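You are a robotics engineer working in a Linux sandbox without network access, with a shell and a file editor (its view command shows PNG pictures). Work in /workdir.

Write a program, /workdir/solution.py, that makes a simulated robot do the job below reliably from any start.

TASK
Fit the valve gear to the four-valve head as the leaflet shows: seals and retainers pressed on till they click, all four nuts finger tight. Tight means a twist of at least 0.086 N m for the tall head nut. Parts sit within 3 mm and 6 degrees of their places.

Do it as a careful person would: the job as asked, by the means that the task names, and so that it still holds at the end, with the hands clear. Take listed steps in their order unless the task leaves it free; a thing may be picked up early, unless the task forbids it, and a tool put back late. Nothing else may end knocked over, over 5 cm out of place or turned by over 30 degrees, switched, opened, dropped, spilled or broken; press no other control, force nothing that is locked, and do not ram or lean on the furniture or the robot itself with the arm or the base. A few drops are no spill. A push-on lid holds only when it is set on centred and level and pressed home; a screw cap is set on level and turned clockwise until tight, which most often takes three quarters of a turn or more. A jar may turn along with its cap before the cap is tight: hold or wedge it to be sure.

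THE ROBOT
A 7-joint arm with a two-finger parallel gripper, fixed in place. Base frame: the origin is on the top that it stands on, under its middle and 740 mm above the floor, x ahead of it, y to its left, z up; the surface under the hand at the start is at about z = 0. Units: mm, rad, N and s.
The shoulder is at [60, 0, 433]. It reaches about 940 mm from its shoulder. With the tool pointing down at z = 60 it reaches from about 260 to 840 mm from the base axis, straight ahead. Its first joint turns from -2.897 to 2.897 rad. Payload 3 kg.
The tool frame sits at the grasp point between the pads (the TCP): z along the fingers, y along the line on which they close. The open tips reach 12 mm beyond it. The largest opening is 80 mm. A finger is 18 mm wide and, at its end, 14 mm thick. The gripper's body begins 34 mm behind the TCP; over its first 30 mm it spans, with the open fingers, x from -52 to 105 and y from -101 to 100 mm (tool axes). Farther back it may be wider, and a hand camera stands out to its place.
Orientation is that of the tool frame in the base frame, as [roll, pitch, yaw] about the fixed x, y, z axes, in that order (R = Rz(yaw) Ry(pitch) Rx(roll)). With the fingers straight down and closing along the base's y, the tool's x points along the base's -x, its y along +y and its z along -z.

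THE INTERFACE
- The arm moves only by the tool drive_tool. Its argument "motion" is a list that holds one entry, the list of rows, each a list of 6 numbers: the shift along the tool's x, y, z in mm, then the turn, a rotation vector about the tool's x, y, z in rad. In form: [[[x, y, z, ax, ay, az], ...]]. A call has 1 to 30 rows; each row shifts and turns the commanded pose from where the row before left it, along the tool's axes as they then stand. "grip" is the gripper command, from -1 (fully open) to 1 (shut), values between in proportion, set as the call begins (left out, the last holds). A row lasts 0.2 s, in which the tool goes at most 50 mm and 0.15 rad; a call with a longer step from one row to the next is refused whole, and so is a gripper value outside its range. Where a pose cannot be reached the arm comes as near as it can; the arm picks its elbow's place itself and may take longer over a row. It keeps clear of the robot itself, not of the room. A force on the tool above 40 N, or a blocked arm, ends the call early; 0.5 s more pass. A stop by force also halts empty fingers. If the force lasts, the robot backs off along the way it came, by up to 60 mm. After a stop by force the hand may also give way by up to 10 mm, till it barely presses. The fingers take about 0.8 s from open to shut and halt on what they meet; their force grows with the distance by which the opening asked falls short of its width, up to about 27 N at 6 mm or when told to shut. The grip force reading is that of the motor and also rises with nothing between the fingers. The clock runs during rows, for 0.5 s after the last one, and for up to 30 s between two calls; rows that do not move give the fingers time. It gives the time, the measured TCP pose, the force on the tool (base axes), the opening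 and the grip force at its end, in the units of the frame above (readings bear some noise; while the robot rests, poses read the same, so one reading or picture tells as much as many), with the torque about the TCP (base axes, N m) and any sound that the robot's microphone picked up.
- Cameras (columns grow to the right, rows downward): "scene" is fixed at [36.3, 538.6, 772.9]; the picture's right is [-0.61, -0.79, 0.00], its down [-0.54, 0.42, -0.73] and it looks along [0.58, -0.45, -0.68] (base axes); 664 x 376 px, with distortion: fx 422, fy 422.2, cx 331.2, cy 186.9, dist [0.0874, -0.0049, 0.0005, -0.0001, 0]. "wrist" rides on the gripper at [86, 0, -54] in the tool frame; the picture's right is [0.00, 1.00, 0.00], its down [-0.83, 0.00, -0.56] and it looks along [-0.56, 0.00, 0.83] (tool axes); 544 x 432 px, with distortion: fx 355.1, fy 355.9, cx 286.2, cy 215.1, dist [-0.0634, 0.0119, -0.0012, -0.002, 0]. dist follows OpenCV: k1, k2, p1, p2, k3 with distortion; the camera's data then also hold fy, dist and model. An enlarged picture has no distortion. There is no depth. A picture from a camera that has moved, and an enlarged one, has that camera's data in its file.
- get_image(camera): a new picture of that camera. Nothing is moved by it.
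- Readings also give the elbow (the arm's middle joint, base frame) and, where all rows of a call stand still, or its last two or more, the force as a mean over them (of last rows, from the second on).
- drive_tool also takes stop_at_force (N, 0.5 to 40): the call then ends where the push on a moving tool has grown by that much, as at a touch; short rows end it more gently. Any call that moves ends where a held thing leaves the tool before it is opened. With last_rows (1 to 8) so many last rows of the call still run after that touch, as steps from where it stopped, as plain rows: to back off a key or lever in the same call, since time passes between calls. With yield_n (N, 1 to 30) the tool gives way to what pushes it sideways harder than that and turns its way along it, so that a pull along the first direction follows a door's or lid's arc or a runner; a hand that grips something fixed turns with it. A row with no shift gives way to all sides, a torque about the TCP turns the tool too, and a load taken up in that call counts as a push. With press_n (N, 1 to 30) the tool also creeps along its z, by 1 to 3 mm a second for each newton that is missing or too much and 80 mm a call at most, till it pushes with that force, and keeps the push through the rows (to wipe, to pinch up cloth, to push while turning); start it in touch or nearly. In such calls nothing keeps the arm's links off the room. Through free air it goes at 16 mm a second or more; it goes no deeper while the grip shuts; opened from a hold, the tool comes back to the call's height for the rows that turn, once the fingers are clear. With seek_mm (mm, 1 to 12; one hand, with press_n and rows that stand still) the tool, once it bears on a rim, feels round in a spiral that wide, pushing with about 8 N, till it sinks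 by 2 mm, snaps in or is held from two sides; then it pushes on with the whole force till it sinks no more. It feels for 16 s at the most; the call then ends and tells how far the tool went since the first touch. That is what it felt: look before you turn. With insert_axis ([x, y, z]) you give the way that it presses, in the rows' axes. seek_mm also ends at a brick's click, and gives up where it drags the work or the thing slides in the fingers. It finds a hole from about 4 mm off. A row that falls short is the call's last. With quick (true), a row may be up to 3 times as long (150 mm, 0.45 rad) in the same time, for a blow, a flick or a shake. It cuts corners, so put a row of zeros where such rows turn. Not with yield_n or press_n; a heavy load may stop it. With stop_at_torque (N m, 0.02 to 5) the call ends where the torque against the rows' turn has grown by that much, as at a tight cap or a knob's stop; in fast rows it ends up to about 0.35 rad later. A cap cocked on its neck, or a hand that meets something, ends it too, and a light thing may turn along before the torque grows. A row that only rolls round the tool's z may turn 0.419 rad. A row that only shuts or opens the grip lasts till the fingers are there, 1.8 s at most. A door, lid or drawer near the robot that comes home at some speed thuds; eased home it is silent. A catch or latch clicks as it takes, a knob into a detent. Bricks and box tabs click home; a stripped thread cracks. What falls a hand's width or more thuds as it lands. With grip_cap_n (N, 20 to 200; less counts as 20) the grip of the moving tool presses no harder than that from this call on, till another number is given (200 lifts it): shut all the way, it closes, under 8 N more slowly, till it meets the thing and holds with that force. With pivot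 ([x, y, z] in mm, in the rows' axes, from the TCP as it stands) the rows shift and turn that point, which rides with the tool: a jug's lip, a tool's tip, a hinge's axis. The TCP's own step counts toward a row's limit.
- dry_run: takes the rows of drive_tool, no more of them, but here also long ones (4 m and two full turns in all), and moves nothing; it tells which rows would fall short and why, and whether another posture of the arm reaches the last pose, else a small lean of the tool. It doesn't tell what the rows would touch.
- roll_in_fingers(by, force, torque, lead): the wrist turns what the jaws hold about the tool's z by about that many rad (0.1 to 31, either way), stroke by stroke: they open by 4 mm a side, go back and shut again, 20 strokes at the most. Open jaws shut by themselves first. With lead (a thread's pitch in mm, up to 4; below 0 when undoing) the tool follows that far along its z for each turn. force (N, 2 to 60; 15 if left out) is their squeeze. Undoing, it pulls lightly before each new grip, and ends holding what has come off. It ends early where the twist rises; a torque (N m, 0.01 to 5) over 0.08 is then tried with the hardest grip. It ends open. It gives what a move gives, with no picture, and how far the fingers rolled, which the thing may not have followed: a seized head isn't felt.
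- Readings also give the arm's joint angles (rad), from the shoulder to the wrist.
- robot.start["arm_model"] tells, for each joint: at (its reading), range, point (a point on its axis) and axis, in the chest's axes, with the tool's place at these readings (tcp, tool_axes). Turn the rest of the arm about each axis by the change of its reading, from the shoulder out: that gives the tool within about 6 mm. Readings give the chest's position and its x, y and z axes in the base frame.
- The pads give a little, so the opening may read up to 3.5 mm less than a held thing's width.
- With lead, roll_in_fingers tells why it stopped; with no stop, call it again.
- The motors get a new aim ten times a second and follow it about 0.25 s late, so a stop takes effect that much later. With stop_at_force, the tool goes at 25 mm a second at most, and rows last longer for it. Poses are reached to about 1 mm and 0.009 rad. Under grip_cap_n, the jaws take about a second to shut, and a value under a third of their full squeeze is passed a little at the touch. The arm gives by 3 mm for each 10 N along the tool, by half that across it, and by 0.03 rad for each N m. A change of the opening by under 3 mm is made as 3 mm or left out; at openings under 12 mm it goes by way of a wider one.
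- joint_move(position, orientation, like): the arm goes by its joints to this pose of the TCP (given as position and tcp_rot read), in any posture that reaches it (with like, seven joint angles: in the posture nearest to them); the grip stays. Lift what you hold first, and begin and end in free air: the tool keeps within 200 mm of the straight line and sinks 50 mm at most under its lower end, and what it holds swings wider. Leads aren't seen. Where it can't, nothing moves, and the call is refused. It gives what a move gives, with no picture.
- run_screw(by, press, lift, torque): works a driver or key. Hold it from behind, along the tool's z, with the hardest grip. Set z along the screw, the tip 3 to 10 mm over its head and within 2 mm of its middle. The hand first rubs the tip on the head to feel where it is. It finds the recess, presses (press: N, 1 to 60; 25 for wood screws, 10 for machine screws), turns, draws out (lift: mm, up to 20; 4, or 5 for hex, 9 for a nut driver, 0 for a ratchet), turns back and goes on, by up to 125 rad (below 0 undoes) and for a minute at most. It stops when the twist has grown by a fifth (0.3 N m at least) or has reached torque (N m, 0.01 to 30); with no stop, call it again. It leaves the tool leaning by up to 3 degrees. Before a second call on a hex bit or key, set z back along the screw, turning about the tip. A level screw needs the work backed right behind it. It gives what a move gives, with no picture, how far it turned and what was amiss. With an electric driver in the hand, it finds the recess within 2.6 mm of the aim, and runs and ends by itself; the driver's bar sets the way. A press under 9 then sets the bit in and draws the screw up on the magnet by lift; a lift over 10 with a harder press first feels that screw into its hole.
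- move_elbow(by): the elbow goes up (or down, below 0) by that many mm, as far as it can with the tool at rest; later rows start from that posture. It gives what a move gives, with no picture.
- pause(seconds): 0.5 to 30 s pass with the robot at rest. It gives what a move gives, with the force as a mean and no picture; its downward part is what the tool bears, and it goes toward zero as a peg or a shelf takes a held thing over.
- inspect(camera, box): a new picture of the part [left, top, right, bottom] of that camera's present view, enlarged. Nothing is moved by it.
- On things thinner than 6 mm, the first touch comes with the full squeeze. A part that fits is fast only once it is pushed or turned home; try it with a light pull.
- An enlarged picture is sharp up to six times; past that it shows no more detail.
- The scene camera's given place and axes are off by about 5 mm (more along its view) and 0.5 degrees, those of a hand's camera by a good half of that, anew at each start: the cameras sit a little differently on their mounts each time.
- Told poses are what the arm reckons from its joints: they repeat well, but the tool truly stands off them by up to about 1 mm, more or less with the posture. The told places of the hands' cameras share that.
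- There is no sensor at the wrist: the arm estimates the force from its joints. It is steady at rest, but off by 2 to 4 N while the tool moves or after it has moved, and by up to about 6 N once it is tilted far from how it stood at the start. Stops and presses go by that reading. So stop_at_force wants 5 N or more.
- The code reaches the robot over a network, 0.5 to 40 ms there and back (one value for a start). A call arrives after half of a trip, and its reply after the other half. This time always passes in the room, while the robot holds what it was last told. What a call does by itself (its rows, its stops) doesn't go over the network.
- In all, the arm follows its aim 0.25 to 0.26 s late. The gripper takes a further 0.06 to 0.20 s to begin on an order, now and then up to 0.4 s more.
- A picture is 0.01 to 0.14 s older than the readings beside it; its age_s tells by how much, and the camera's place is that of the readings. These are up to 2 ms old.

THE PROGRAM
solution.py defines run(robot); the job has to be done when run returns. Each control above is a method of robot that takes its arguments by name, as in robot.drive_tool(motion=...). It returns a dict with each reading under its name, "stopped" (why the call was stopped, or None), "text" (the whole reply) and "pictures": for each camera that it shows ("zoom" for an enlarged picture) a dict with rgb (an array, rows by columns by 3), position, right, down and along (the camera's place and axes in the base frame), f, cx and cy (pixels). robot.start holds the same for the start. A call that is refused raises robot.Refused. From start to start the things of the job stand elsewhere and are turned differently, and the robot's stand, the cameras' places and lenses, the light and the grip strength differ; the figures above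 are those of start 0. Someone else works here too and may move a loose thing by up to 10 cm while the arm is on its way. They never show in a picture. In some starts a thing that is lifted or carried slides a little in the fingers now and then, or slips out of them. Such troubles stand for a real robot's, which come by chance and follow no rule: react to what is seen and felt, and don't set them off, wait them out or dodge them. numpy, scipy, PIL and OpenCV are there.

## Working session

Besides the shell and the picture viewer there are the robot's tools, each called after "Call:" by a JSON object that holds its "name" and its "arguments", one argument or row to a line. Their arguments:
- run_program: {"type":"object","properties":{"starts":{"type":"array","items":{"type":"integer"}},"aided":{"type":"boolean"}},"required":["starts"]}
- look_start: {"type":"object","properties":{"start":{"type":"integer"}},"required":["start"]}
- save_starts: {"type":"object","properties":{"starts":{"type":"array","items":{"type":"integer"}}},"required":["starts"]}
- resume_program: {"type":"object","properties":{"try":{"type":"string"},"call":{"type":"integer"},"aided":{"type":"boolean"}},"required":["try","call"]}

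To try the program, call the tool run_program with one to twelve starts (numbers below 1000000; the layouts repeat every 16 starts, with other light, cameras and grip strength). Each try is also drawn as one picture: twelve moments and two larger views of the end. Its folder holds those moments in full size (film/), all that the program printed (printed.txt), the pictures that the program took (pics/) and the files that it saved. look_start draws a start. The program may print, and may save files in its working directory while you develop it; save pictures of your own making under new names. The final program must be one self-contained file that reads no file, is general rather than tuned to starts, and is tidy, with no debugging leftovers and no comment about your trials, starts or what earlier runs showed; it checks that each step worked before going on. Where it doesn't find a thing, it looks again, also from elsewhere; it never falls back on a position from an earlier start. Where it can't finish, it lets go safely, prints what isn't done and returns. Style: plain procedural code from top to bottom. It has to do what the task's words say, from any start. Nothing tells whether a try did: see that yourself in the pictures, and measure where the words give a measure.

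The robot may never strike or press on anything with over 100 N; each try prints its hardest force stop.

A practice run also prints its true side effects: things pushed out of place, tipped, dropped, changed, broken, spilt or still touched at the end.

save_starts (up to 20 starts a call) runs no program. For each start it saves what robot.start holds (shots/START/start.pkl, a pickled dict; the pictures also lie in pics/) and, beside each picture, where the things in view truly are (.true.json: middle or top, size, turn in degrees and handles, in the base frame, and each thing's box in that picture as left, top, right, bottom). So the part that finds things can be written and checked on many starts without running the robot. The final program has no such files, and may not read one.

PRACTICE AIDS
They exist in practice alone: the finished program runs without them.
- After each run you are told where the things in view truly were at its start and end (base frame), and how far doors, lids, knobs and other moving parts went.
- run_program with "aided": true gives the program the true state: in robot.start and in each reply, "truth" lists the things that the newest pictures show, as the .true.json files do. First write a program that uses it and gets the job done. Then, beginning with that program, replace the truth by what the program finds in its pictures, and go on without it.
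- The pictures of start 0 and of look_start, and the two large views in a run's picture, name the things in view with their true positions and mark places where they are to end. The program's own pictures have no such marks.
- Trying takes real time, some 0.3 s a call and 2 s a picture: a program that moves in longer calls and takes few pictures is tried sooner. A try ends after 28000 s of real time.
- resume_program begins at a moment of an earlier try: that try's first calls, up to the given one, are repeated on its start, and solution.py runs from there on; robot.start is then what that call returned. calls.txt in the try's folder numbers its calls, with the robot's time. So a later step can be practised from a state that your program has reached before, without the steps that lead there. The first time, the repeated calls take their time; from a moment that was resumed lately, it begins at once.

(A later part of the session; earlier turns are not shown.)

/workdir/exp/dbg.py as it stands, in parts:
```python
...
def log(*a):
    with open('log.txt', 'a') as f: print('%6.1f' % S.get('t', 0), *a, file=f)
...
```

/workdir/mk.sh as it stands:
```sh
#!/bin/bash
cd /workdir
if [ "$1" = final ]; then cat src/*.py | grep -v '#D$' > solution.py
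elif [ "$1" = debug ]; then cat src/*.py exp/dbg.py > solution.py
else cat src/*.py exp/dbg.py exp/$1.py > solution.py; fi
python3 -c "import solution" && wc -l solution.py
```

```bash
cd /workdir
grep -v "stroke\|spot\|  big" runs/028_start1/log.txt | sed 's/STOP stopped in row [0-9]*: the force on the tool changed.*/TOUCH/' | cut -c1-150 | awk 'NR<=75'
```

```text
   6.3 bench True [ 440.26  309.66    0.33    0.08   -0.01 -179.99] [-0.18  0.45  2.42 -0.08 -0.35  0.27]
   6.3 leaflet [ 60.19 228.91  -0.3   -0.01  -0.05  11.9 ]
  65.5 missing {}
  65.5 cpu 56
  65.5 ===== seal [33.  15.  82.2]
  74.0   examine seal 102 0.91 [551.32 290.06  18.  ] [-0.24  0.17  0.  ] 0
  74.0   plan 4.63 width 13.0 tool z [-0.09  0.   -1.  ] G [-4. -0.  9.] set -5
  86.5   hover 0.87 [-0.54  0.6  -0.01] 0
  90.7   miss [-0.15 -0.33  0.03 -0.05 -0.1   0.42]
  92.2   gap 8.4 of 13.0
  93.5   place [-165.02   -5.     17.51    0.06   -0.03 -135.01]
  98.4     ! p [609.9 315.8  26.4] F [-2.5  0.2 -0.4] gap 8.6 TOUCH
 106.2   examine seal 101 0.9 [603.89 316.34  18.  ] [-1.57  1.74  0.21] 0
 106.2   plan 0.0 width 13 tool z [-0. -0. -1.] G [-0.   0.   8.5] direct
 114.0   hover 0.9 [ 1.74 -1.79  0.  ] 0
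 114.0   plan 0.0 width 13 tool z [ 0. -0. -1.] G [-0.   0.   8.5] direct
 117.0   hover 0.9 [-0.6  -0.37 -0.  ] 0
 122.1   miss [-0.1  -0.41  0.2   0.09  0.   -0.17]
 123.0   gap 8.6 of 13
 124.3   inhand 0.57 [-0.01 -0.34  0.04] [-0.18  0.04 -0.01]
 129.4   head 0.74 [ 0.12 -0.58 -0.09]
 129.4   inhand 0.51 [-0.02 -0.09  0.02] [-0.01  0.02  0.  ]
 136.1     ! p [406.8 295.6 122.5] F [-1.6 -1.9 -1.3] gap 11.2 TOUCH
 137.7   lower 30.8 F 2.8 miss [0.11 0.24]
 142.8   lower 0.4 F 7.4 miss [ 0.21 -0.06]
 146.4     ! p [407.5 295.2 102.5] F [0.  0.3 1.2] gap 6.6 TOUCH
 147.7   lower 1.7 F 1.2 miss [ 0.38 -0.09]
 147.7     ! p [407.6 295.  101. ] F [-6.4 -3.9 24.4] gap 6.6  {'heard': 'snap'}
 148.8   press 7 0.2 F 25.5
 150.6 cpu 67
 150.6 ===== seal [ 33.  -15.   82.2]
 153.9   examine seal 99 0.89 [633.25 167.59   6.  ] [-0.49  0.66  0.  ] 0
 153.9   plan 4.89 width 13.0 tool z [ 0.   -0.26 -0.97] G [-2.  0.  9.] set 14
 157.6   hover 0.89 [-0.24 -0.29 -0.  ] 0
 166.2   miss [ 0.04 -0.19  0.23 -0.39  0.18  0.24]
 167.6   gap 8.8 of 13.0
 168.9   place [-165.09  -19.66   17.35   -0.     -0.   -179.92]
 179.3   examine seal 100 0.89 [606.74 330.17  18.  ] [1.45 0.2  0.31] 0
 179.3   plan 0.0 width 13 tool z [ 0.  0. -1.] G [-0.   0.   8.5] direct
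 183.4   hover 0.9 [-1.58 -0.23  0.  ] 0
 187.2   miss [ 0.07 -0.03  0.5  -0.09  0.    0.24]
 188.1   gap 8.8 of 13
 189.4   inhand 0.55 [ 0.15 -0.31  0.28] [-0.13  0.26 -0.  ]
 194.2   head 0.81 [-0.05 -0.59  0.03]
 194.2   inhand 0.51 [ 0.01 -0.12  0.01] [-0.03  0.02  0.  ]
 195.4     ! p [407.1 326.  123. ] F [ 0.2 -0.2 -1.8] gap 11.4 TOUCH
 196.9   lower 31.4 F 1.8 miss [0.33 0.05]
 202.0   lower 0.1 F 7.7 miss [-0.17 -0.35]
 207.4     ! p [406.8 326.4 102.5] F [-0.8 -0.8 -0.6] gap 6.8 TOUCH
 208.7   lower 1.7 F 1.3 miss [-0.4   0.54]
 209.8   press 7 1.2 F 22.7
 209.8     ! p [406.8 326.3 101. ] F [-9.5 -9.5 27.4] gap 6.8  {'heard': 'snap'}
 210.6   press 10 0.2 F 30.5
 212.5 cpu 76
 212.5 ===== seal [-33.   15.   82.2]
 217.0   examine seal 102 0.91 [770.32 439.94  18.  ] [ 0.11  0.8  -0.  ] 0
 217.0   plan 5.26 width 13.0 tool z [ 0.5   0.28 -0.82] G [-2. -0.  9.] set 35
 224.6   hover 0.9 [ 0.43 -0.18 -0.01] 0
 229.7   miss [ 0.24  0.15 -0.43 -0.11  0.18  0.18]
 230.6   gap 8.8 of 13.0
 231.9   place [-195.    -64.02   17.35   -0.     -0.    120.05]
 244.9   examine seal 99 0.9 [636.06 374.93  18.  ] [0.7  0.31 0.12] 0
 244.9   plan 0.0 width 13 tool z [ 0.  0. -1.] G [-0.   0.   8.5] direct
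 250.3   hover 0.9 [-0.66  0.58  0.  ] 0
 254.2   miss [ 0.01 -0.32  0.3  -0.09  0.17 -0.32]
 255.3   gap 8.6 of 13
 256.7   inhand 0.54 [ 0.22 -0.34  0.41] [-0.13  0.02 -0.  ]
 261.7   head 0.76 [-0.41  0.57 -0.07]
 261.7   inhand 0.51 [-0.   -0.12  0.03] [-0.04 -0.09 -0.  ]
 264.0     ! p [473.2 295.8 122.9] F [-2.3 -0.5  1.8] gap 10.8 TOUCH
 265.6   lower 30.9 F 3.0 miss [0.1  0.41]
 270.7   lower -2.1 F 2.8 miss [-0.    0.41]
 277.1     ! p [473.8 295.6 102.3] F [-0.5  1.   0.6] gap 7.0 TOUCH
 278.4   lower 1.4 F 1.3 miss [0.23 0.4 ]
 278.4     ! p [473.8 295.5 101.3] F [-6.9 -3.5 19.1] gap 7.0  {'heard': 'snap'}
```

```bash
cd /workdir; grep "=====\|lower\|press\|heard\|seen\|SLIP\|SEEK\|above 40\|roll\|swing\|resync" runs/028_start1/log.txt | sed 's/STOP stopped in row [0-9]*: the force on the tool changed[^{]*/TOUCH/' | cut -c1-170 | sed -n '14,140p'
```

```text
 212.5 ===== seal [-33.   15.   82.2]
 265.6   lower 30.9 F 3.0 miss [0.1  0.41]
 270.7   lower -2.1 F 2.8 miss [-0.    0.41]
 278.4   lower 1.4 F 1.3 miss [0.23 0.4 ]
 278.4     ! p [473.8 295.5 101.3] F [-6.9 -3.5 19.1] gap 7.0  {'heard': 'snap'}
 279.5   press 7 0.4 F 20.6
 281.3 ===== seal [-33.  -15.   82.2]
 315.7   lower 30.7 F 1.6 miss [-0.01  0.35]
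 319.6   lower 24.7 F 1.7 miss [-0.61  0.65]
 324.2   lower -2.5 F 1.8 miss [-0.21  0.45]
 329.4   lower 1.7 F 0.6 miss [-0.11  0.92]
 331.7     ! p [473.8 326.  101.4] F [-1.5 -0.3 -0.2] gap 7.0 TOUCH{'heard': 'snap'}
 332.8   lower 0.5 F 1.5 miss [-0.01  0.42]
 334.3 ===== spring [33.  15.  83.3]
 366.1   lower 2.9 F 2.4 miss [-0.09  0.37]
 369.1   lower -0.3 F 9.0 miss [-0.69  0.37]
 374.6   lower 0.2 F 2.2 miss [ 0.2  -0.37]
 376.9 ===== spring [ 33.  -15.   83.3]
 403.8   lower -0.2 F 2.0 miss [-0.02  0.16]
 414.5   lower 0.4 F 2.9 miss [ 0.07 -0.2 ]
 416.8 ===== spring [-33.   15.   83.3]
 471.3   lower -0.2 F 9.3 miss [ 0.23 -0.26]
 477.1   lower 0.2 F 1.4 miss [-0.08  0.43]
 479.3 ===== spring [-33.  -15.   83.3]
 504.7   lower 2.2 F 1.8 miss [-0.34  0.35]
 507.7   lower -0.4 F 6.3 miss [-0.34  0.25]
 514.1   lower 0.1 F 3.0 miss [-0.4   0.43]
 516.3 ===== retainer [ 33.  15. 104.]
 561.9   lower 0.1 F 3.2 miss [-0.06  0.05]
 568.2   lower 1.1 F 3.3 miss [-0.    0.42]
 568.2     ! p [407.4 295.9 122.5] F [-6.2 -6.3 18. ] gap 7.9  {'heard': 'snap'}
 569.3   press 7 -0.1 F 20.1
 571.1 ===== retainer [ 33. -15. 104.]
 606.9   lower 10.2 F 2.9 miss [ 0.43 -0.37]
 610.5   lower 0.1 F 7.9 miss [-0.37  0.13]
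 620.8   lower 1.1 F 3.1 miss [0.1  0.14]
 620.8     ! p [407.9 325.7 122.4] F [-6.5 -6.  20.4] gap 7.7  {'heard': 'snap'}
 621.9   press 7 -0.2 F 22.2
 623.6 ===== retainer [-33.  15. 104.]
 681.0   lower 10.4 F 1.0 miss [-0.25 -0.17]
 684.8   lower 0.1 F 3.6 miss [-0.55 -0.27]
 695.6   lower 1.0 F 3.3 miss [-0.08  0.14]
 695.6     ! p [474.  296.  122.3] F [-7.9 -5.8 19.1] gap 7.3  {'heard': 'snap'}
 696.7   press 7 -0.3 F 21.5
 698.4 ===== retainer [-33. -15. 104.]
 739.5   lower 0.2 F 6.9 miss [-0.01 -0.16]
 744.2   lower 1.2 F 2.6 miss [-0.02 -0.37]
 744.2     ! p [473.9 325.4 122.5] F [-6.6 -6.9 19.4] gap 7.0  {'heard': 'snap'}
 745.3   press 7 -0.1 F 21.6
 747.0 ===== camshaft [ 0.  0. 89.]
 788.9     swing False [-0.34  0.77  0.74  1.99 -1.39  0.44 -2.  ] [ 0.51  0.57 -0.1   2.12 -0.24  0.05 -2.74]
 825.3   lower -0.2 F 6.5 miss [-0.06 -0.34]
 828.1   seen 0.82 [-0.69  0.92 -0.18  0.1  -1.3   0.06]
 828.1 ===== dowel [23. 44. 92.]
 859.0   lower -0.3 F 1.5 miss [0.11 0.31]
 869.5   lower 0.4 F 2.6 miss [-0.02  0.4 ]
 871.7 ===== dowel [-23. -44.  92.]
 898.2   lower -0.9 F 1.0 miss [0.19 0.16]
 903.5   lower 1.7 F 1.9 miss [0.4  0.38]
 905.7 ===== carrier [ 0.  0. 89.]
 950.1   lower 1.5 F 3.3 miss [-0.17 -0.25]
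 958.6   lower 1.3 F 0.2 miss [0.13 0.07]
 960.1 ===== nut [ 23.  44. 120.]
1036.1   lower 1.4 F 3.6 miss [-0.29  0.25]
1067.8   seen 0.88 [-0.33  0.64  5.52  0.    0.02 16.84]
1100.4   seen 0.86 [ 0.54  0.15  3.96  0.01  0.04 16.45]
1130.6   seen 0.84 [ 0.76  0.06  1.7  -0.02  0.01 16.85]
1139.1   seen 0.87 [ 1.01 -0.19  1.24 -0.01  0.05 16.8 ]
1147.3     roll p [418.3 266.4 133.8] F [-0.6  0.6 -0.6] gap 21.8  {'fingers rolled': 1.047, 'strokes': 1}
1154.5     roll p [417.2 267.3 134.8] F [ 0.  -0.1  0.2] gap 21.8  {'fingers rolled': 1.047, 'strokes': 1}
1161.7     roll p [417.7 266.4 135.7] F [ 0.7  1.4 -1. ] gap 21.8  {'fingers rolled': 1.047, 'strokes': 1}
1169.7     roll p [418.4 266.5 134.7] F [-0.4  0.8 -0.5] gap 21.8  {'fingers rolled': 1.047, 'strokes': 1}
1177.6     roll p [417.6 266.8 134.8] F [-0.2 -1.4  0.7] gap 21.8  {'fingers rolled': 1.047, 'strokes': 1}
1178.7     ! p [418.  267.6 135.3] F [-1.6  0.4 -1.5] gap 21.3 STOP the twist at the wrist rose to the torque asked for {'fingers rolled': 0.209, 'strokes': 2}
1190.9     roll p [418.  267.6 135.3] F [-1.6  0.4 -1.5] gap 21.3 STOP the twist at the wrist rose to the torque asked for {'fingers rolled': 0.209, 'strokes': 2}
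1191.9   seen 0.88 [ 0.63  0.38 -0.2   0.    0.04 -7.88]
1195.4 ===== nut [-23. -44. 120.]
1282.6   lower -0.2 F 2.3 miss [-0.71 -0.25]
1311.7   seen 0.94 [ 0.46 -0.19  5.84 -0.04  0.02 17.26]
1346.8   seen 0.89 [ 0.18  0.01  3.56 -0.03  0.03 17.84]
1376.5   seen 0.93 [ 0.3  -0.03  1.94 -0.02  0.03 17.32]
1388.9   seen 0.92 [-0.14 -0.08  1.83 -0.04  0.03 18.13]
1396.6     roll p [463.  353.9 134.6] F [-0.4 -0.7  0.5] gap 21.8  {'fingers rolled': 1.047, 'strokes': 1}
1404.1     roll p [463.6 354.4 134.8] F [-0.3 -0.1 -1.1] gap 21.8  {'fingers rolled': 1.047, 'strokes': 1}
1411.8     roll p [462.3 353.5 135.3] F [-0.2 -1.4 -0.8] gap 21.8  {'fingers rolled': 1.047, 'strokes': 1}
1419.1     roll p [463.  354.  134.7] F [ 0.5  1.3 -0.8] gap 21.8  {'fingers rolled': 1.047, 'strokes': 1}
1426.5     roll p [463.2 354.  135.3] F [-1.7  0.2  1.5] gap 21.6  {'fingers rolled': 1.047, 'strokes': 1}
1433.7     roll p [462.6 353.8 136.1] F [-0.3 -0.7 -0.1] gap 21.8  {'fingers rolled': 1.047, 'strokes': 1}
1434.8     ! p [463.  353.6 134.9] F [-1.2 -1.2 -1.5] gap 21.8 STOP the twist at the wrist rose to the torque asked for {'fingers rolled': 0.035, 'strokes': 2}
1446.4     roll p [463.  353.6 134.9] F [-1.2 -1.2 -1.5] gap 21.8 STOP the twist at the wrist rose to the torque asked for {'fingers rolled': 0.035, 'strokes': 2}
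1447.1   seen 0.92 [ 0.1  -0.09  0.07 -0.04  0.03 12.65]
1450.1 ===== nut [ 23. -44. 120.]
1509.2   lower 0.5 F 2.2 miss [-0.42 -0.38]
1538.3   seen 0.9 [ -0.26  -0.03   5.66  -0.05  -0.01 -18.96]
1573.0   seen 0.9 [ 0.15  0.14  3.41 -0.04 -0.02 41.25]
1600.1   seen 0.9 [ -0.13  -0.2    2.26  -0.04  -0.01 -17.85]
1617.3   seen 0.92 [ -0.17   0.13   1.2   -0.05  -0.02 -18.69]
1624.7     roll p [417.4 354.8 134.6] F [-0.9 -1.1 -1.1] gap 21.8  {'fingers rolled': 1.047, 'strokes': 1}
1632.4     roll p [417.3 355.1 134.7] F [0.2 0.1 0. ] gap 21.8  {'fingers rolled': 1.047, 'strokes': 1}
1639.8     roll p [417.2 355.3 134.8] F [ 0.  -0.1 -1.3] gap 21.8  {'fingers rolled': 1.047, 'strokes': 1}
1647.3     roll p [417.3 354.7 134.8] F [-0.4 -2.  -1.4] gap 21.8  {'fingers rolled': 1.047, 'strokes': 1}
1654.7     roll p [417.2 355.  135. ] F [-0.9 -0.6  0.6] gap 21.8  {'fingers rolled': 1.047, 'strokes': 1}
1662.4     roll p [417.4 354.5 134.7] F [-1.9 -0.7  0.8] gap 21.8  {'fingers rolled': 1.047, 'strokes': 1}
1679.8     roll p [417.3 355.2 135.3] F [-2.8 -1.9 -1.2] gap 21.6  {'fingers rolled': 1.047, 'strokes': 3}
1681.1     ! p [416.4 354.8 134.5] F [-1.4 -0.1  0.6] gap 21.8 STOP the twist at the wrist rose to the torque asked for {'fingers rolled': 0.017, 'strokes': 2}
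1692.3     roll p [416.4 354.8 134.5] F [-1.4 -0.1  0.6] gap 21.8 STOP the twist at the wrist rose to the torque asked for {'fingers rolled': 0.017, 'strokes': 2}
1693.0   seen 0.94 [-0.04 -0.2  -0.03 -0.02 -0.01 36.6 ]
1695.7 ===== nut [-23.  44. 120.]
1767.3   lower -0.1 F 1.2 miss [0.02 0.08]
1796.6   seen 0.89 [ 0.5   0.07  5.58 -0.04  0.02 41.73]
1828.9   seen 0.9 [ -0.42  -0.34   3.85  -0.02   0.01 -17.87]
1860.1   seen 0.9 [ -0.42  -0.43   1.69  -0.03   0.02 -17.92]
1867.6   seen 0.87 [-0.41 -0.54  1.43 -0.    0.02 42.11]
1871.9   seen 0.89 [-0.42 -0.05  0.85 -0.01  0.02 41.5 ]
1879.5     roll p [463.1 266.3 133.9] F [ 0.6 -0.1 -1.3] gap 21.6  {'fingers rolled': 1.047, 'strokes': 1}
1886.7     roll p [463.1 266.3 135.7] F [-0.7  0.2 -0.7] gap 21.3  {'fingers rolled': 1.047, 'strokes': 1}
1893.8     roll p [463.3 266.5 134.5] F [ 0.4  0.9 -0.9] gap 21.8  {'fingers rolled': 1.047, 'strokes': 1}
1901.2     roll p [463.3 266.5 134.9] F [-1.7  0.1  0. ] gap 21.8  {'fingers rolled': 1.047, 'strokes': 1}
1908.9     roll p [463.1 267.  135.5] F [-1.7 -0.6 -1.4] gap 21.6  {'fingers rolled': 1.047, 'strokes': 1}
1910.0     ! p [463.1 266.3 135.2] F [-0.1 -1.2  0.5] gap 21.3 STOP the twist at the wrist rose to the torque asked for {'fingers rolled': 0.035, 'strokes': 2}
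1921.0     roll p [463.1 266.3 135.2] F [-0.1 -1.2  0.5] gap 21.3 STOP the twist at the wrist rose to the torque asked for {'fingers rolled': 0.035, 'strokes': 2}
1921.7   seen 0.89 [-0.38 -0.12 -0.17 -0.01  0.03 36.11]
```

```bash
cd /workdir && wc -l src/*.py && ls runs | tail -20 && cat mk.sh && cat exp/dbg.py
```

```text
  252 src/10_shapes.py
  164 src/20_vision.py
  182 src/30_robot.py
   67 src/40_scene.py
  132 src/45_ways.py
  227 src/50_parts.py
  267 src/60_grasp.py
  235 src/70_fit.py
 1526 total
013_start0
013_start10
014_start0
015_start0
016_start0
017_start0
018_start0
019_start0
020_start0
021_start0
022_start0
023_start0
024_start0
025_start0
026_start0
027_start0
028_start0
028_start1
028_start2
028_start3
#!/bin/bash
cd /workdir
if [ "$1" = final ]; then cat src/*.py | grep -v '#D$' > solution.py
elif [ "$1" = debug ]; then cat src/*.py exp/dbg.py > solution.py
else cat src/*.py exp/dbg.py exp/$1.py > solution.py; fi
python3 -c "import solution" && wc -l solution.py


import pickle, time
np.set_printoptions(precision=2, suppress=True, linewidth=170)
def vec(T): return np.r_[T[:3,3], np.degrees(rotvec(T[:3,:3]))]
def log(*a):
    with open('log.txt', 'a') as f: print('%6.1f' % S.get('t', 0), *a, file=f)
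def brief(r, tag=''):
    log(tag, 'p', np.array(r['position']), 'F', np.array(r['force']), 'gap', r['finger_gap'], 'STOP %s' % r['stopped'][:110] if r['stopped'] else '',
          {k: v for k, v in r.items() if not k.startswith('stopped') and k not in ('t','position','force','wrist_torque','finger_gap','gripper_force','pictures','text','truth','arm_model','tcp_rot','joint angles','elbow','chest position','chest axes','stops so far','mean force',"joints allow a turn about the tool's z of")} or '')
    return r
def drawn(pic, items=()):
    im = pic['rgb'].copy()
    for M, T in items:
        for u, v in outline(M, T, pic)[1][::2]:
            cv2.circle(im, (int(u*16), int(v*16)), 12, (255,0,255), -1, cv2.LINE_AA, 4)
    return im
def save(name, pic, items=()):
    S['n'] = S.get('n', 0) + 1; name = 'd%04d_%03d_%s' % (S['t'], S['n'], name)
    cv2.imwrite(name + '.jpg', drawn(pic, items)[..., ::-1])
    small = {k: v for k, v in pic.items() if k in ('f', 'c', 'T', 'tool')}
    small.update(jpg=cv2.imencode('.jpg', pic['rgb'], [cv2.IMWRITE_JPEG_QUALITY, 95])[1], gap=S['gap'], state={k: S.get(k) for k in ('head', 'board', 'leaflet', 'fitted', 'camera', 'wood')},
                 things=[(t['kind'], t['T']) for t in S['things']], held=S['held'] and (S['held']['kind'], S['held']['G']))
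    pickle.dump((small, [T for M, T in items]), open(name + '.pkl', 'wb'))
def dump(name='state'):
    D = {k: v for k, v in S.items() if k not in ('robot', 'maps')}
    D['things'] = [{k: v for k, v in t.items() if k != 'pic'} for t in S['things']]
    D['lens'] = {**S['lens'], 'rgb': np.broadcast_to(np.uint8(0), (1, 1, 3)), 'shape': S['lens']['rgb'].shape}
    pickle.dump(D, open(name + '.pkl', 'wb')); log('cpu', round(time.process_time()))
def restore(robot, path):
    S.update(pickle.load(open(path, 'rb'))); S['robot'] = robot; S['lens']['rgb'] = np.zeros(S['lens']['shape'], np.uint8)
    if robot: note({'stopped': None, **robot.start})
```

```bash
cd /workdir && cat src/10_shapes.py src/20_vision.py
```

```text
"""Fit the valve gear to the four-valve head: seals, springs, retainers, camshaft, dowels, carrier, nuts.

Everything is located by matching edge models to the hand camera's pictures. Lengths are in mm, angles in rad,
poses are 4 x 4 matrices in the base frame unless said otherwise.
"""
import cv2
import numpy as np
from scipy.spatial.transform import Rotation

S = {}


# ---------------------------------------------------------------- poses

def pose(p=(0, 0, 0), R=np.eye(3)):
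    T = np.eye(4)
    T[:3, :3], T[:3, 3] = R, p
    return T


def shift(x=0.0, y=0.0, z=0.0):
    return pose((x, y, z))


def spin(axis, angle):
    return pose(R=Rotation.from_euler(axis, angle).as_matrix())


def twist(vector):
    return Rotation.from_rotvec(vector).as_matrix()


def rotvec(R):
    return Rotation.from_matrix(R).as_rotvec()


def inverse(T):
    return np.linalg.inv(T)


def apply(T, P):
    return np.asarray(P, float) @ T[:3, :3].T + T[:3, 3]


def unit(v):
    return v / (np.linalg.norm(v, axis=-1, keepdims=True) + 1e-12)


def angle(a, b):
    return float(np.arccos(np.clip(unit(np.asarray(a, float)) @ unit(np.asarray(b, float)), -1, 1)))


def apart(A, B):
    return float(np.linalg.norm(A[:3, 3] - B[:3, 3]))


def askew(A, B):
    return float(np.linalg.norm(rotvec(A[:3, :3].T @ B[:3, :3])))


def bearing(T):
    return float(np.arctan2(T[1, 0], T[0, 0]))


def facing(p, heading, tilt=0.0):
    """Tool pose with the fingers down and the camera looking along the heading; a positive tilt raises the camera."""
    return pose(p) @ spin('z', heading) @ spin('y', np.pi + tilt)


# ---------------------------------------------------------------- edge models

def loft(lo, hi, rims=(1, 1), sides=True, T=np.eye(4)):
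    """A convex solid between two like polygons: its edges (ends, face normals, sharpness), face planes and corners."""
    lo, hi = apply(T, lo), apply(T, hi)
    mid = (lo.mean(0) + hi.mean(0)) / 2
    lo2, hi2 = np.roll(lo, -1, 0), np.roll(hi, -1, 0)
    side = unit(np.cross(hi2 - lo, hi - lo2))
    side *= np.sign(np.sum(side * (lo + hi2 - 2 * mid), 1))[:, None]
    up = unit(np.cross(lo - lo.mean(0), lo2 - lo.mean(0)).sum(0))
    up = np.tile(up * np.sign(up @ (hi.mean(0) - mid)), (len(lo), 1))
    before = np.roll(side, 1, 0)
    sharp = np.sum(side * before, 1) < 0.7
    groups = [(lo, lo2, side, -up, sharp | True), (hi, hi2, side, up, sharp | True), (lo, hi, side, before, sharp)]
    edges = [np.c_[g] for g, wanted in zip(groups, (*rims, sides)) if wanted]
    normals = np.r_[side, -up[:1], up[:1]]
    planes = np.c_[normals, np.sum(normals * np.r_[lo, lo[:1], hi[:1]], 1)]
    return np.concatenate(edges + [np.zeros((0, 13))]), planes, np.r_[lo, hi]


def level(outline, z):
    return np.c_[outline, np.full(len(outline), float(z))]


def circle(r, at=(0, 0), n=32):
    a = np.arange(n) * 2 * np.pi / n
    return np.c_[at[0] + r * np.cos(a), at[1] + r * np.sin(a)]


def rounded(a, b, r):
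    t = np.linspace(0, np.pi / 2, 7)
    return np.concatenate([np.c_[sx * (a - r) + r * np.cos(t + k * np.pi / 2), sy * (b - r) + r * np.sin(t + k * np.pi / 2)]
                           for k, (sx, sy) in enumerate([(1, 1), (-1, 1), (-1, -1), (1, -1)])])


def prism(outline, z0, z1, **kw):
    return loft(level(outline, z0), level(outline, z1), **kw)


def cone(r0, z0, r1, z1, at=(0, 0), n=32, **kw):
    return loft(level(circle(r0, at, n), z0), level(circle(r1, at, n), z1), **kw)


def rod(r, z0, z1, at=(0, 0), n=32, **kw):
    return cone(r, z0, r, z1, at, n, **kw)


def block(x0, x1, y0, y1, z0, z1, **kw):
    return prism([(x0, y0), (x1, y0), (x1, y1), (x0, y1)], z0, z1, **kw)


def lathe(*profile):
    return [cone(r0, z0, r1, z1, rims=(k == 0 or profile[k - 1][1] == z0, 1))
            for k, ((r0, z0), (r1, z1)) in enumerate(zip(profile, profile[1:])) if z1 > z0]


def line(points, normal, closed=False, T=np.eye(4)):
    """An edge on a face, such as the rim of a hole."""
    P = apply(T, points)
    a, b = (P, np.roll(P, -1, 0)) if closed else (P[:-1], P[1:])
    n = np.tile(T[:3, :3] @ normal, (len(a), 1))
    return np.c_[a, b, n, n, np.ones(len(a))], None, None


def ring(r, z, side=1, at=(0, 0)):
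    return line(level(circle(r, at), z), (0, 0, side), True)


def model(pieces, step=1.0):
    E = np.concatenate([p[0] for p in pieces])
    count = np.maximum(1, np.round(np.linalg.norm(E[:, 3:6] - E[:, :3], axis=1) / step)).astype(int)
    i = np.repeat(np.arange(len(E)), count)
    t = (np.concatenate([np.arange(c) for c in count]) + 0.5) / count[i]
    E, span = E[i], (E[:, 3:6] - E[:, :3])[i]
    return dict(P=E[:, :3] + span * t[:, None], D=span / count[i, None], N1=E[:, 6:9], N2=E[:, 9:12], sharp=E[:, 12] > 0,
                solids=[p[1:] for p in pieces if p[1] is not None])


def placed(solids, T):
    """The solids (planes, corners) of a model at a pose."""
    out = []
    for planes, corners in solids:
        n = planes[:, :3] @ T[:3, :3].T
        out.append((np.c_[n, planes[:, 3] + n @ T[:3, 3]], apply(T, corners)))
    return out


STEMS = [(33, 15), (33, -15), (-33, 15), (-33, -15)]
STUDS = [(23, 44), (-23, -44), (23, -44), (-23, 44)]
BOARD_TOP, HEAD_LIFT, BEARING_TOP, STEM_TOP, STUD_TOP = 12.0, 0.65, 89.0, 110.0, 121.0


def head_model():
    """The head on its plate: x points to the dark port, the camshaft's gear belongs at -y."""
    out = [block(-87, 87, -79, 79, 12, 21.5, rims=(0, 1), sides=False),
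           prism(rounded(56, 68, 16), 21.5, 66, rims=(0, 0), sides=False),
           line(level(rounded(56, 68, 16), 70.65), (0, 0, 1), True),
           line(level(rounded(52.2, 64.2, 12.5), 70.65), (0, 0, 1), True)]
    for s in (-1, 1):
        out += [rod(15, 50, 70, rims=(0, 0), sides=False, T=shift(z=44) @ spin('y', s * np.pi / 2)),
                block(-13, 13, s * 36, s * 52, 66, 77, rims=(0, 0), sides=False)]
    for at in STEMS:
        out += [ring(12.5, 66, at=at), rod(8, 66, 69, at, rims=(0, 1)), rod(5, 69, 76, at, rims=(0, 1)),
                rod(2.45, 76, 109, at, rims=(0, 0)), cone(2.45, 109, 1.65, STEM_TOP, at, rims=(0, 1))]
    for at in STUDS:
        sx, sy = np.sign(at)
        out += [rod(3.75, BEARING_TOP, 119.55, at, rims=(sx != sy, 0)), cone(3.75, 119.55, 2.77, STUD_TOP, at, rims=(0, 1)),
                block(sx * 13.1, sx * 32, sy * 36, sy * 52, 66, BEARING_TOP, rims=(0, 1), sides=False),
                ring(4.2, 21.5, at=(sx * 78, sy * 70))]
    return model(out + [ring(6.1, BEARING_TOP, at=at) for at in STUDS[:2]])


def camshaft_model(lobed=True):
    """The shaft lies along y with the gear at -y; the lobes' noses point up and outwards."""
    along = spin('x', -np.pi / 2)
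    back, nose = np.linspace(0.88, 2 * np.pi - 0.88, 17), np.linspace(-0.88, 0.88, 6)
    lobe = np.r_[np.c_[11 * np.cos(back), 11 * np.sin(back)], np.c_[9.6 + 4.9 * np.cos(nose), 4.9 * np.sin(nose)]]
    out = [rod(7.95, -54, 38.3, rims=(0, 0), T=along), rod(17, -59, -53.9, T=along)]
    for s in (-1, 1):
        out += [rod(12.85, s * 38.3, s * 49.7, T=along), rod(15.1, s * 32.25, s * 35.3, T=along),
                prism(lobe if lobed else circle(11), s * 4.9, s * 17.1, T=along @ spin('z', s * 0.9 - np.pi / 2))]
    return model(out)


def carrier_model():
    """The origin is in the middle of the face that sits on the bearings."""
    out = [block(-8.55, 8.55, -27.7, 27.7, 23.8, 39, rims=(0, 1)), block(-8.5, 8.5, -37.3, 37.3, 18, 23.8, rims=(0, 1))]
    for s in (-1, 1):
        fork = [(s * 9, -8.7), (s * 30, -19.15), (s * 30, 19.15), (s * 9, 8.7)]
        out += [block(-32, 32, s * 35.9, s * 52, 0, 22.9), prism(fork, 23, 28.7, rims=(0, 0), sides=False),
                line(level(fork[:2], 28.7), (0, 0, 1)), line(level(fork[2:], 28.7), (0, 0, 1))]
    for at in STEMS:
        out += [rod(4.55, 28.7, 31.8, at, n=6, rims=(0, 1)), rod(2.2, 31.8, 34.2, at, n=16, rims=(0, 1))]
    return model(out + [ring(4.5, 22.9, at=at) for at in STUDS])


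def board_model():
    """The board with its cleats and pegs, in the frame of the head that it carries."""
    out = [block(-349.2, 349.2, -149, 129, -1, BOARD_TOP, rims=(0, 1), sides=False)]
    out += [block(x - 2.8, x + 2.8, y - 4.9, y + 4.9, BOARD_TOP, 24.2, rims=(0, 1)) for x in (138, 162) for y in (-9, 79)]
    for s in (-1, 1):
        out += [block(s * 88.7, s * 98.4, -24.7, 24.7, BOARD_TOP, 19, rims=(0, 1)),
                block(-30, 30, s * 80.7, s * 90.2, BOARD_TOP, 19, rims=(0, 1))]
    return model(out, 2)


def leaflet_model():
    """The leaning card with the room behind it. The origin is in the middle of its foot."""
    lean = spin('x', np.pi / 3)
    frames = [line([(d - 210, d, 0), (210 - d, d, 0), (210 - d, 315 - e, 0), (d - 210, 315 - e, 0)], (0, 0, 1), True, lean)
              for d, e in ((0, 0), (5.5, 33))]
    side = [(0, 0), (157.5, 272.8), (165, 272.8), (165, 0)]
    return model(frames + [loft(*([(x, y, z) for y, z in side] for x in (-210, 210)), rims=(0, 0), sides=False)], 4)


def pads_model(gap):
    """The edges of the finger pads that the hand camera sees, in the tool frame."""
    out = []
    for s in (-1, 1):
        T = shift(y=s * gap / 2) @ np.diag([1.0, s, 1, 1])
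        out += [line([(8.77, 0.5, -5.4), (8.77, 8.9, -5.4)], (1, 0, -1), T=T),
                line([(8.77, 9.42, -4.7), (8.77, 9.47, 8)], (1, 0, 0), T=T),
                line(level([(8.77, 0), (2.22, 0), (0, 1.55), (-2.22, 0), (-8.77, 0), (-8.77, 7.9)], -5.4), (0, 0, -1), T=T),
                line([(8.77, 0, -5.4), (8.77, 0, 1.15), (8.77, 1.55, 3.37), (8.77, 0, 5.6), (8.77, 0, 8)], (1, 0, 0), T=T),
                line([(7.3, 1, 10.96), (7.3, 8.4, 10.96)], (1, 0, 1), T=T),
                line([(8.77, 14.34, -3.9), (8.77, 14.18, 8)], (1, 0, 0), T=T)]
    return model(out, 0.5)


MODELS = dict(
    head=head_model(), board=board_model(), leaflet=leaflet_model(),
    camshaft=camshaft_model(), shaft=camshaft_model(False), carrier=carrier_model(),
    seal=model(lathe((6.5, -6), (6.5, 1), (5.2, 2.8), (5.2, 3.45), (5.6, 3.45), (5.6, 4.2), (5, 4.2), (5, 5.35), (4.4, 6))
               + [ring(2.72, 6), ring(5.2, -6, -1)], 0.6),
    spring=model([rod(11.2, -15.6, 15.6), ring(8.2, 15.6), ring(8.2, -15.6, -1)], 0.8),
    retainer=model(lathe((7, -6), (7.8, -5.2), (7.8, -3), (11, -3), (11, 0.5), (6.5, 1.25), (6.5, 6))
                   + [ring(2.72, 6), ring(3.57, -6, -1)], 0.6),
    dowel=model(lathe((5.5, -8), (6, -7.45), (6, 7.45), (5.5, 8)) + [ring(4.7, 8), ring(4.7, -8, -1)], 0.6),
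    nut=model([rod(8.15, -8, -6.45), rod(7.5, -6.45, 8, n=6, rims=(0, 1)), ring(4.3, 8), ring(4.3, -8, -1)], 0.6))
STAND = [block(-200, 148, -132, 219, 0, 101)[1:], rod(85, 100, 330, (55, 0), 12)[1:]]
RIM = [block(*box, 66, 70.7)[1:] for s in (-1, 1) for box in ((s * 52, s * 56, -60, 60), (-48, 48, s * 64, s * 68))]


# ---------------------------------------------------------------- matching models to pictures

def project(pic, P):
    c = (np.atleast_2d(P) - pic['T'][:3, 3]) @ pic['T'][:3, :3]
    return c[:, :2] / np.maximum(c[:, 2:], 1) * pic['f'] + pic['c'], c[:, 2]


def sight(pic, uv):
    uv = np.atleast_2d(uv)
    return unit(np.c_[(uv - pic['c']) / pic['f'], np.ones(len(uv))] @ pic['T'][:3, :3].T)


def at_height(pic, uv, z):
    d, eye = sight(pic, uv), pic['T'][:3, 3]
    return eye + d * ((z - eye[2]) / d[:, 2])[:, None]


def hidden(P, eye, solids, slack=0.12):
    out = np.zeros(len(P), bool)
    rays = unit(P - eye)
    for planes, corners in solids:
        corners = unit(corners - eye)
        middle = unit(corners.mean(0))
        spread = (corners @ middle).min()
        i = np.flatnonzero(~out & ((rays @ middle >= spread) | (spread < 0.1)))
        if len(i):
            a, b = P[i] @ planes[:, :3].T - planes[:, 3] + slack, planes[:, :3] @ eye - planes[:, 3] + slack
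            t = a / (a - b + 1e-12)
            out[i] = np.maximum(np.where(a > b, t, 0).max(1), 0) < np.minimum(np.where(a < b, t, 1).min(1), 1)
    return out


def showing(M, T, pic):
    """Indices of the model's edge points that this picture should show."""
    eye = apply(inverse(T), pic['T'][:3, 3])
    d = eye - M['P']
    f1, f2 = np.sum(M['N1'] * d, 1) > 0, np.sum(M['N2'] * d, 1) > 0
    i = np.flatnonzero(np.where(M['sharp'], f1 | f2, f1 != f2))
    uv, z = project(pic, apply(T, M['P'][i]))
    i = i[np.all((uv > 3) & (uv < np.array(pic['rgb'].shape[1::-1]) - 4), 1) & (z > 20)]
    i = i[~hidden(M['P'][i], eye, M['solids'])]
    return i[~hidden(apply(T, M['P'][i]), pic['T'][:3, 3], pic['screens'])]


def outline(M, T, pic):
    """The edge points that show: place, pixel, normal in the picture, length in mm and pixels per mm."""
    i = showing(M, T, pic)
    X = apply(T, M['P'][i])
    uv, z = project(pic, X)
    t = project(pic, X + M['D'][i] @ T[:3, :3].T * 0.01)[0] - uv
    scale = pic['f'] / np.maximum(z, 1)
    return X, uv, unit(t[:, ::-1] * (1, -1)), np.linalg.norm(t, axis=1) * 100 / scale, scale


def sample(image, uv):
    uv = uv.astype(np.float32)
    return cv2.remap(image, uv[..., 0], uv[..., 1], cv2.INTER_LINEAR, borderMode=cv2.BORDER_REPLICATE)


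def snap(pic, uv, n, reach):
    """Offset along each normal to the likeliest edge within reach (pixels), and how clear that edge is."""
    step = max(reach / 7, 0.5)
    k = np.arange(-12, 13) * step
    side = n[:, None, ::-1] * (1, -1) * max(step, 1.0)
    grid = uv[:, None] + n[:, None] * k[:, None]
    key = ('blurred', round(step * 0.8))
    if key not in pic:
        pic[key] = cv2.GaussianBlur(pic['rgb'].astype(np.float32), (0, 0), max(key[1], 0.7))
    a, b, c = (sample(pic[key], grid + side * s) for s in (-1, 0, 1))
    m = (a + b + c) / 3
    across = np.linalg.norm(m[:, 2:] - m[:, :-2], axis=2)
    along = np.linalg.norm(a - c, axis=2)[:, 1:-1] * min(step, 1.0)
    g = (np.maximum(across - along, 0) / (m[:, 1:-1].mean(2) + 25) / min(step, 1.0))[:, 1:-1]
    peak = (across[:, 1:-1] >= across[:, 2:]) & (across[:, 1:-1] >= across[:, :-2])
    clear = peak * g ** 2 / (g ** 2 + 0.07 ** 2)
    j = (clear * (g + 1e-6) ** 0.25 * np.exp(-(k[2:-2] / reach) ** 2)).argmax(1)
    r = np.arange(len(j))
    left, top, right = across[r, j], across[r, j + 1], across[r, j + 2]
    return k[j + 2] + step * np.clip(0.5 * (left - right) / (left - 2 * top + right - 1e-9), -0.5, 0.5), clear[r, j]


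def fit(M, T, pics, reaches, loose=(20, 20, 20, 1, 1, 1), axes=np.eye(3)):
    """Pull the pose onto the pictures' edges. loose: how freely it may shift and turn along the given axes."""
    total, prior = np.zeros(6), 1 / np.array(loose, float) ** 2
    for reach in reaches:
        terms = []
        for pic in pics:
            X, uv, n, length, scale = outline(M, T, pic)
            if len(X) >= 5:
                span = max(reach * np.median(scale), 1.5)
                off, clear = snap(pic, uv, n, span)
                g = np.c_[n, -np.sum(n * (uv - pic['c']), 1) / pic['f']] @ pic['T'][:3, :3].T
                terms.append((np.c_[g @ axes, np.cross(X - T[:3, 3], g) @ axes], off / scale, 0.45 * span / scale,
                              clear * length / (0.2 ** 2 + (1.5 / scale) ** 2 + (0.5 * reach) ** 2)))
        if not terms:
            break
        J, e, tolerance, weight = map(np.concatenate, zip(*terms))
        d = np.zeros(6)
        for soft in (2, 1.4, 1, 1):
            w = weight / (1 + ((e - J @ d) / tolerance / soft) ** 2) ** 2
            d = np.linalg.solve(J.T * w @ J + np.diag(prior), J.T * w @ e - prior * total)
        total += d
        T = pose(T[:3, 3] + axes @ d[:3], twist(axes @ d[3:]) @ T[:3, :3])
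    return T


def agreement(M, T, pics, tolerance=0.25):
    """Length of model edge that the pictures confirm, and the length that they should show."""
    found = total = 0.0
    for pic in pics:
        X, uv, n, length, scale = outline(M, T, pic)
        if len(X) >= 5:
            span = max(tolerance * np.median(scale), 1.0)
            off, clear = snap(pic, uv, n, span * 1.5)
            found += np.sum(length * clear * np.exp(-0.5 * (off / span) ** 2))
            total += length.sum()
    return found, total + 1e-6


def grain(pic, shrink):
    """Edge directions (as doubled angles) of the picture, shrunk by that factor."""
    key = ('grain', shrink)
    if key not in pic:
        image = cv2.resize(pic['rgb'].astype(np.float32), None, fx=1 / shrink, fy=1 / shrink, interpolation=cv2.INTER_AREA)
        image = cv2.GaussianBlur(np.log(image + 25), (0, 0), 0.7)
        gx, gy = cv2.Sobel(image, -1, 1, 0, scale=0.25), cv2.Sobel(image, -1, 0, 1, scale=0.25)
        xx, yy, xy = (gx * gx).sum(2), (gy * gy).sum(2), (gx * gy).sum(2)
        pic[key] = np.dstack([xx - yy, 2 * xy]) / (xx + yy + 0.12 ** 2)[..., None]
        if 'blank' in pic:
            pic[key][cv2.resize(pic['blank'].astype(np.uint8), xx.shape[::-1]) > 0] = 0
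    return pic[key]


def slide(M, T, pic, radius, density=2.0):
    """The best level shift of this pose within the radius, by matching edge directions, with its worth."""
    X, uv, n, length, scale = outline(M, T, pic)
    if len(X) < 10:
        return -1e9, T
    k = max(1.0, round(np.median(scale) / density * 2) / 2)
    q = (uv + 0.5) / k - 0.5
    r = int(radius * np.median(scale) / k) + 1
    lo = np.floor(q.min(0)).astype(int)
    size = np.ceil(q.max(0)).astype(int) - lo + 2
    stamp = np.zeros((size[1], size[0], 2), np.float32)
    i = np.round(q - lo).astype(int)
    np.add.at(stamp, (i[:, 1], i[:, 0]), np.c_[n[:, 0] ** 2 - n[:, 1] ** 2, 2 * n[:, 0] * n[:, 1]] * length[:, None])
    area = cv2.warpAffine(grain(pic, k), np.float32([[1, 0, r - lo[0]], [0, 1, r - lo[1]]]), tuple(map(int, size + 2 * r)),
                          flags=cv2.INTER_NEAREST)
    _, best, _, at = cv2.minMaxLoc(cv2.matchTemplate(area, stamp, cv2.TM_CCORR))
    moved = project(pic, T[:3, 3])[0] + (np.array(at) - r) * k
    return best - 0.25 * length.sum(), pose(at_height(pic, moved, T[2, 3])[0], T[:3, :3])


def search(M, guesses, pics, radius, reaches, keep=4, density=2.0, **kw):
    """The pose that the pictures bear out best: its worth, the confirmed share of its edges and the pose."""
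    ranked = sorted((slide(M, T, pics[0], radius, density) for T in guesses), key=lambda c: -c[0])
    out = []
    for _, T in ranked[:keep]:
        T = fit(M, slide(M, T, pics[0], radius / 2, density)[1], pics, reaches, **kw)
        found, total = agreement(M, T, pics, reaches[-1])
        out.append((found - 0.4 * total, found / total, T))
    return max(out, key=lambda c: c[0])
```

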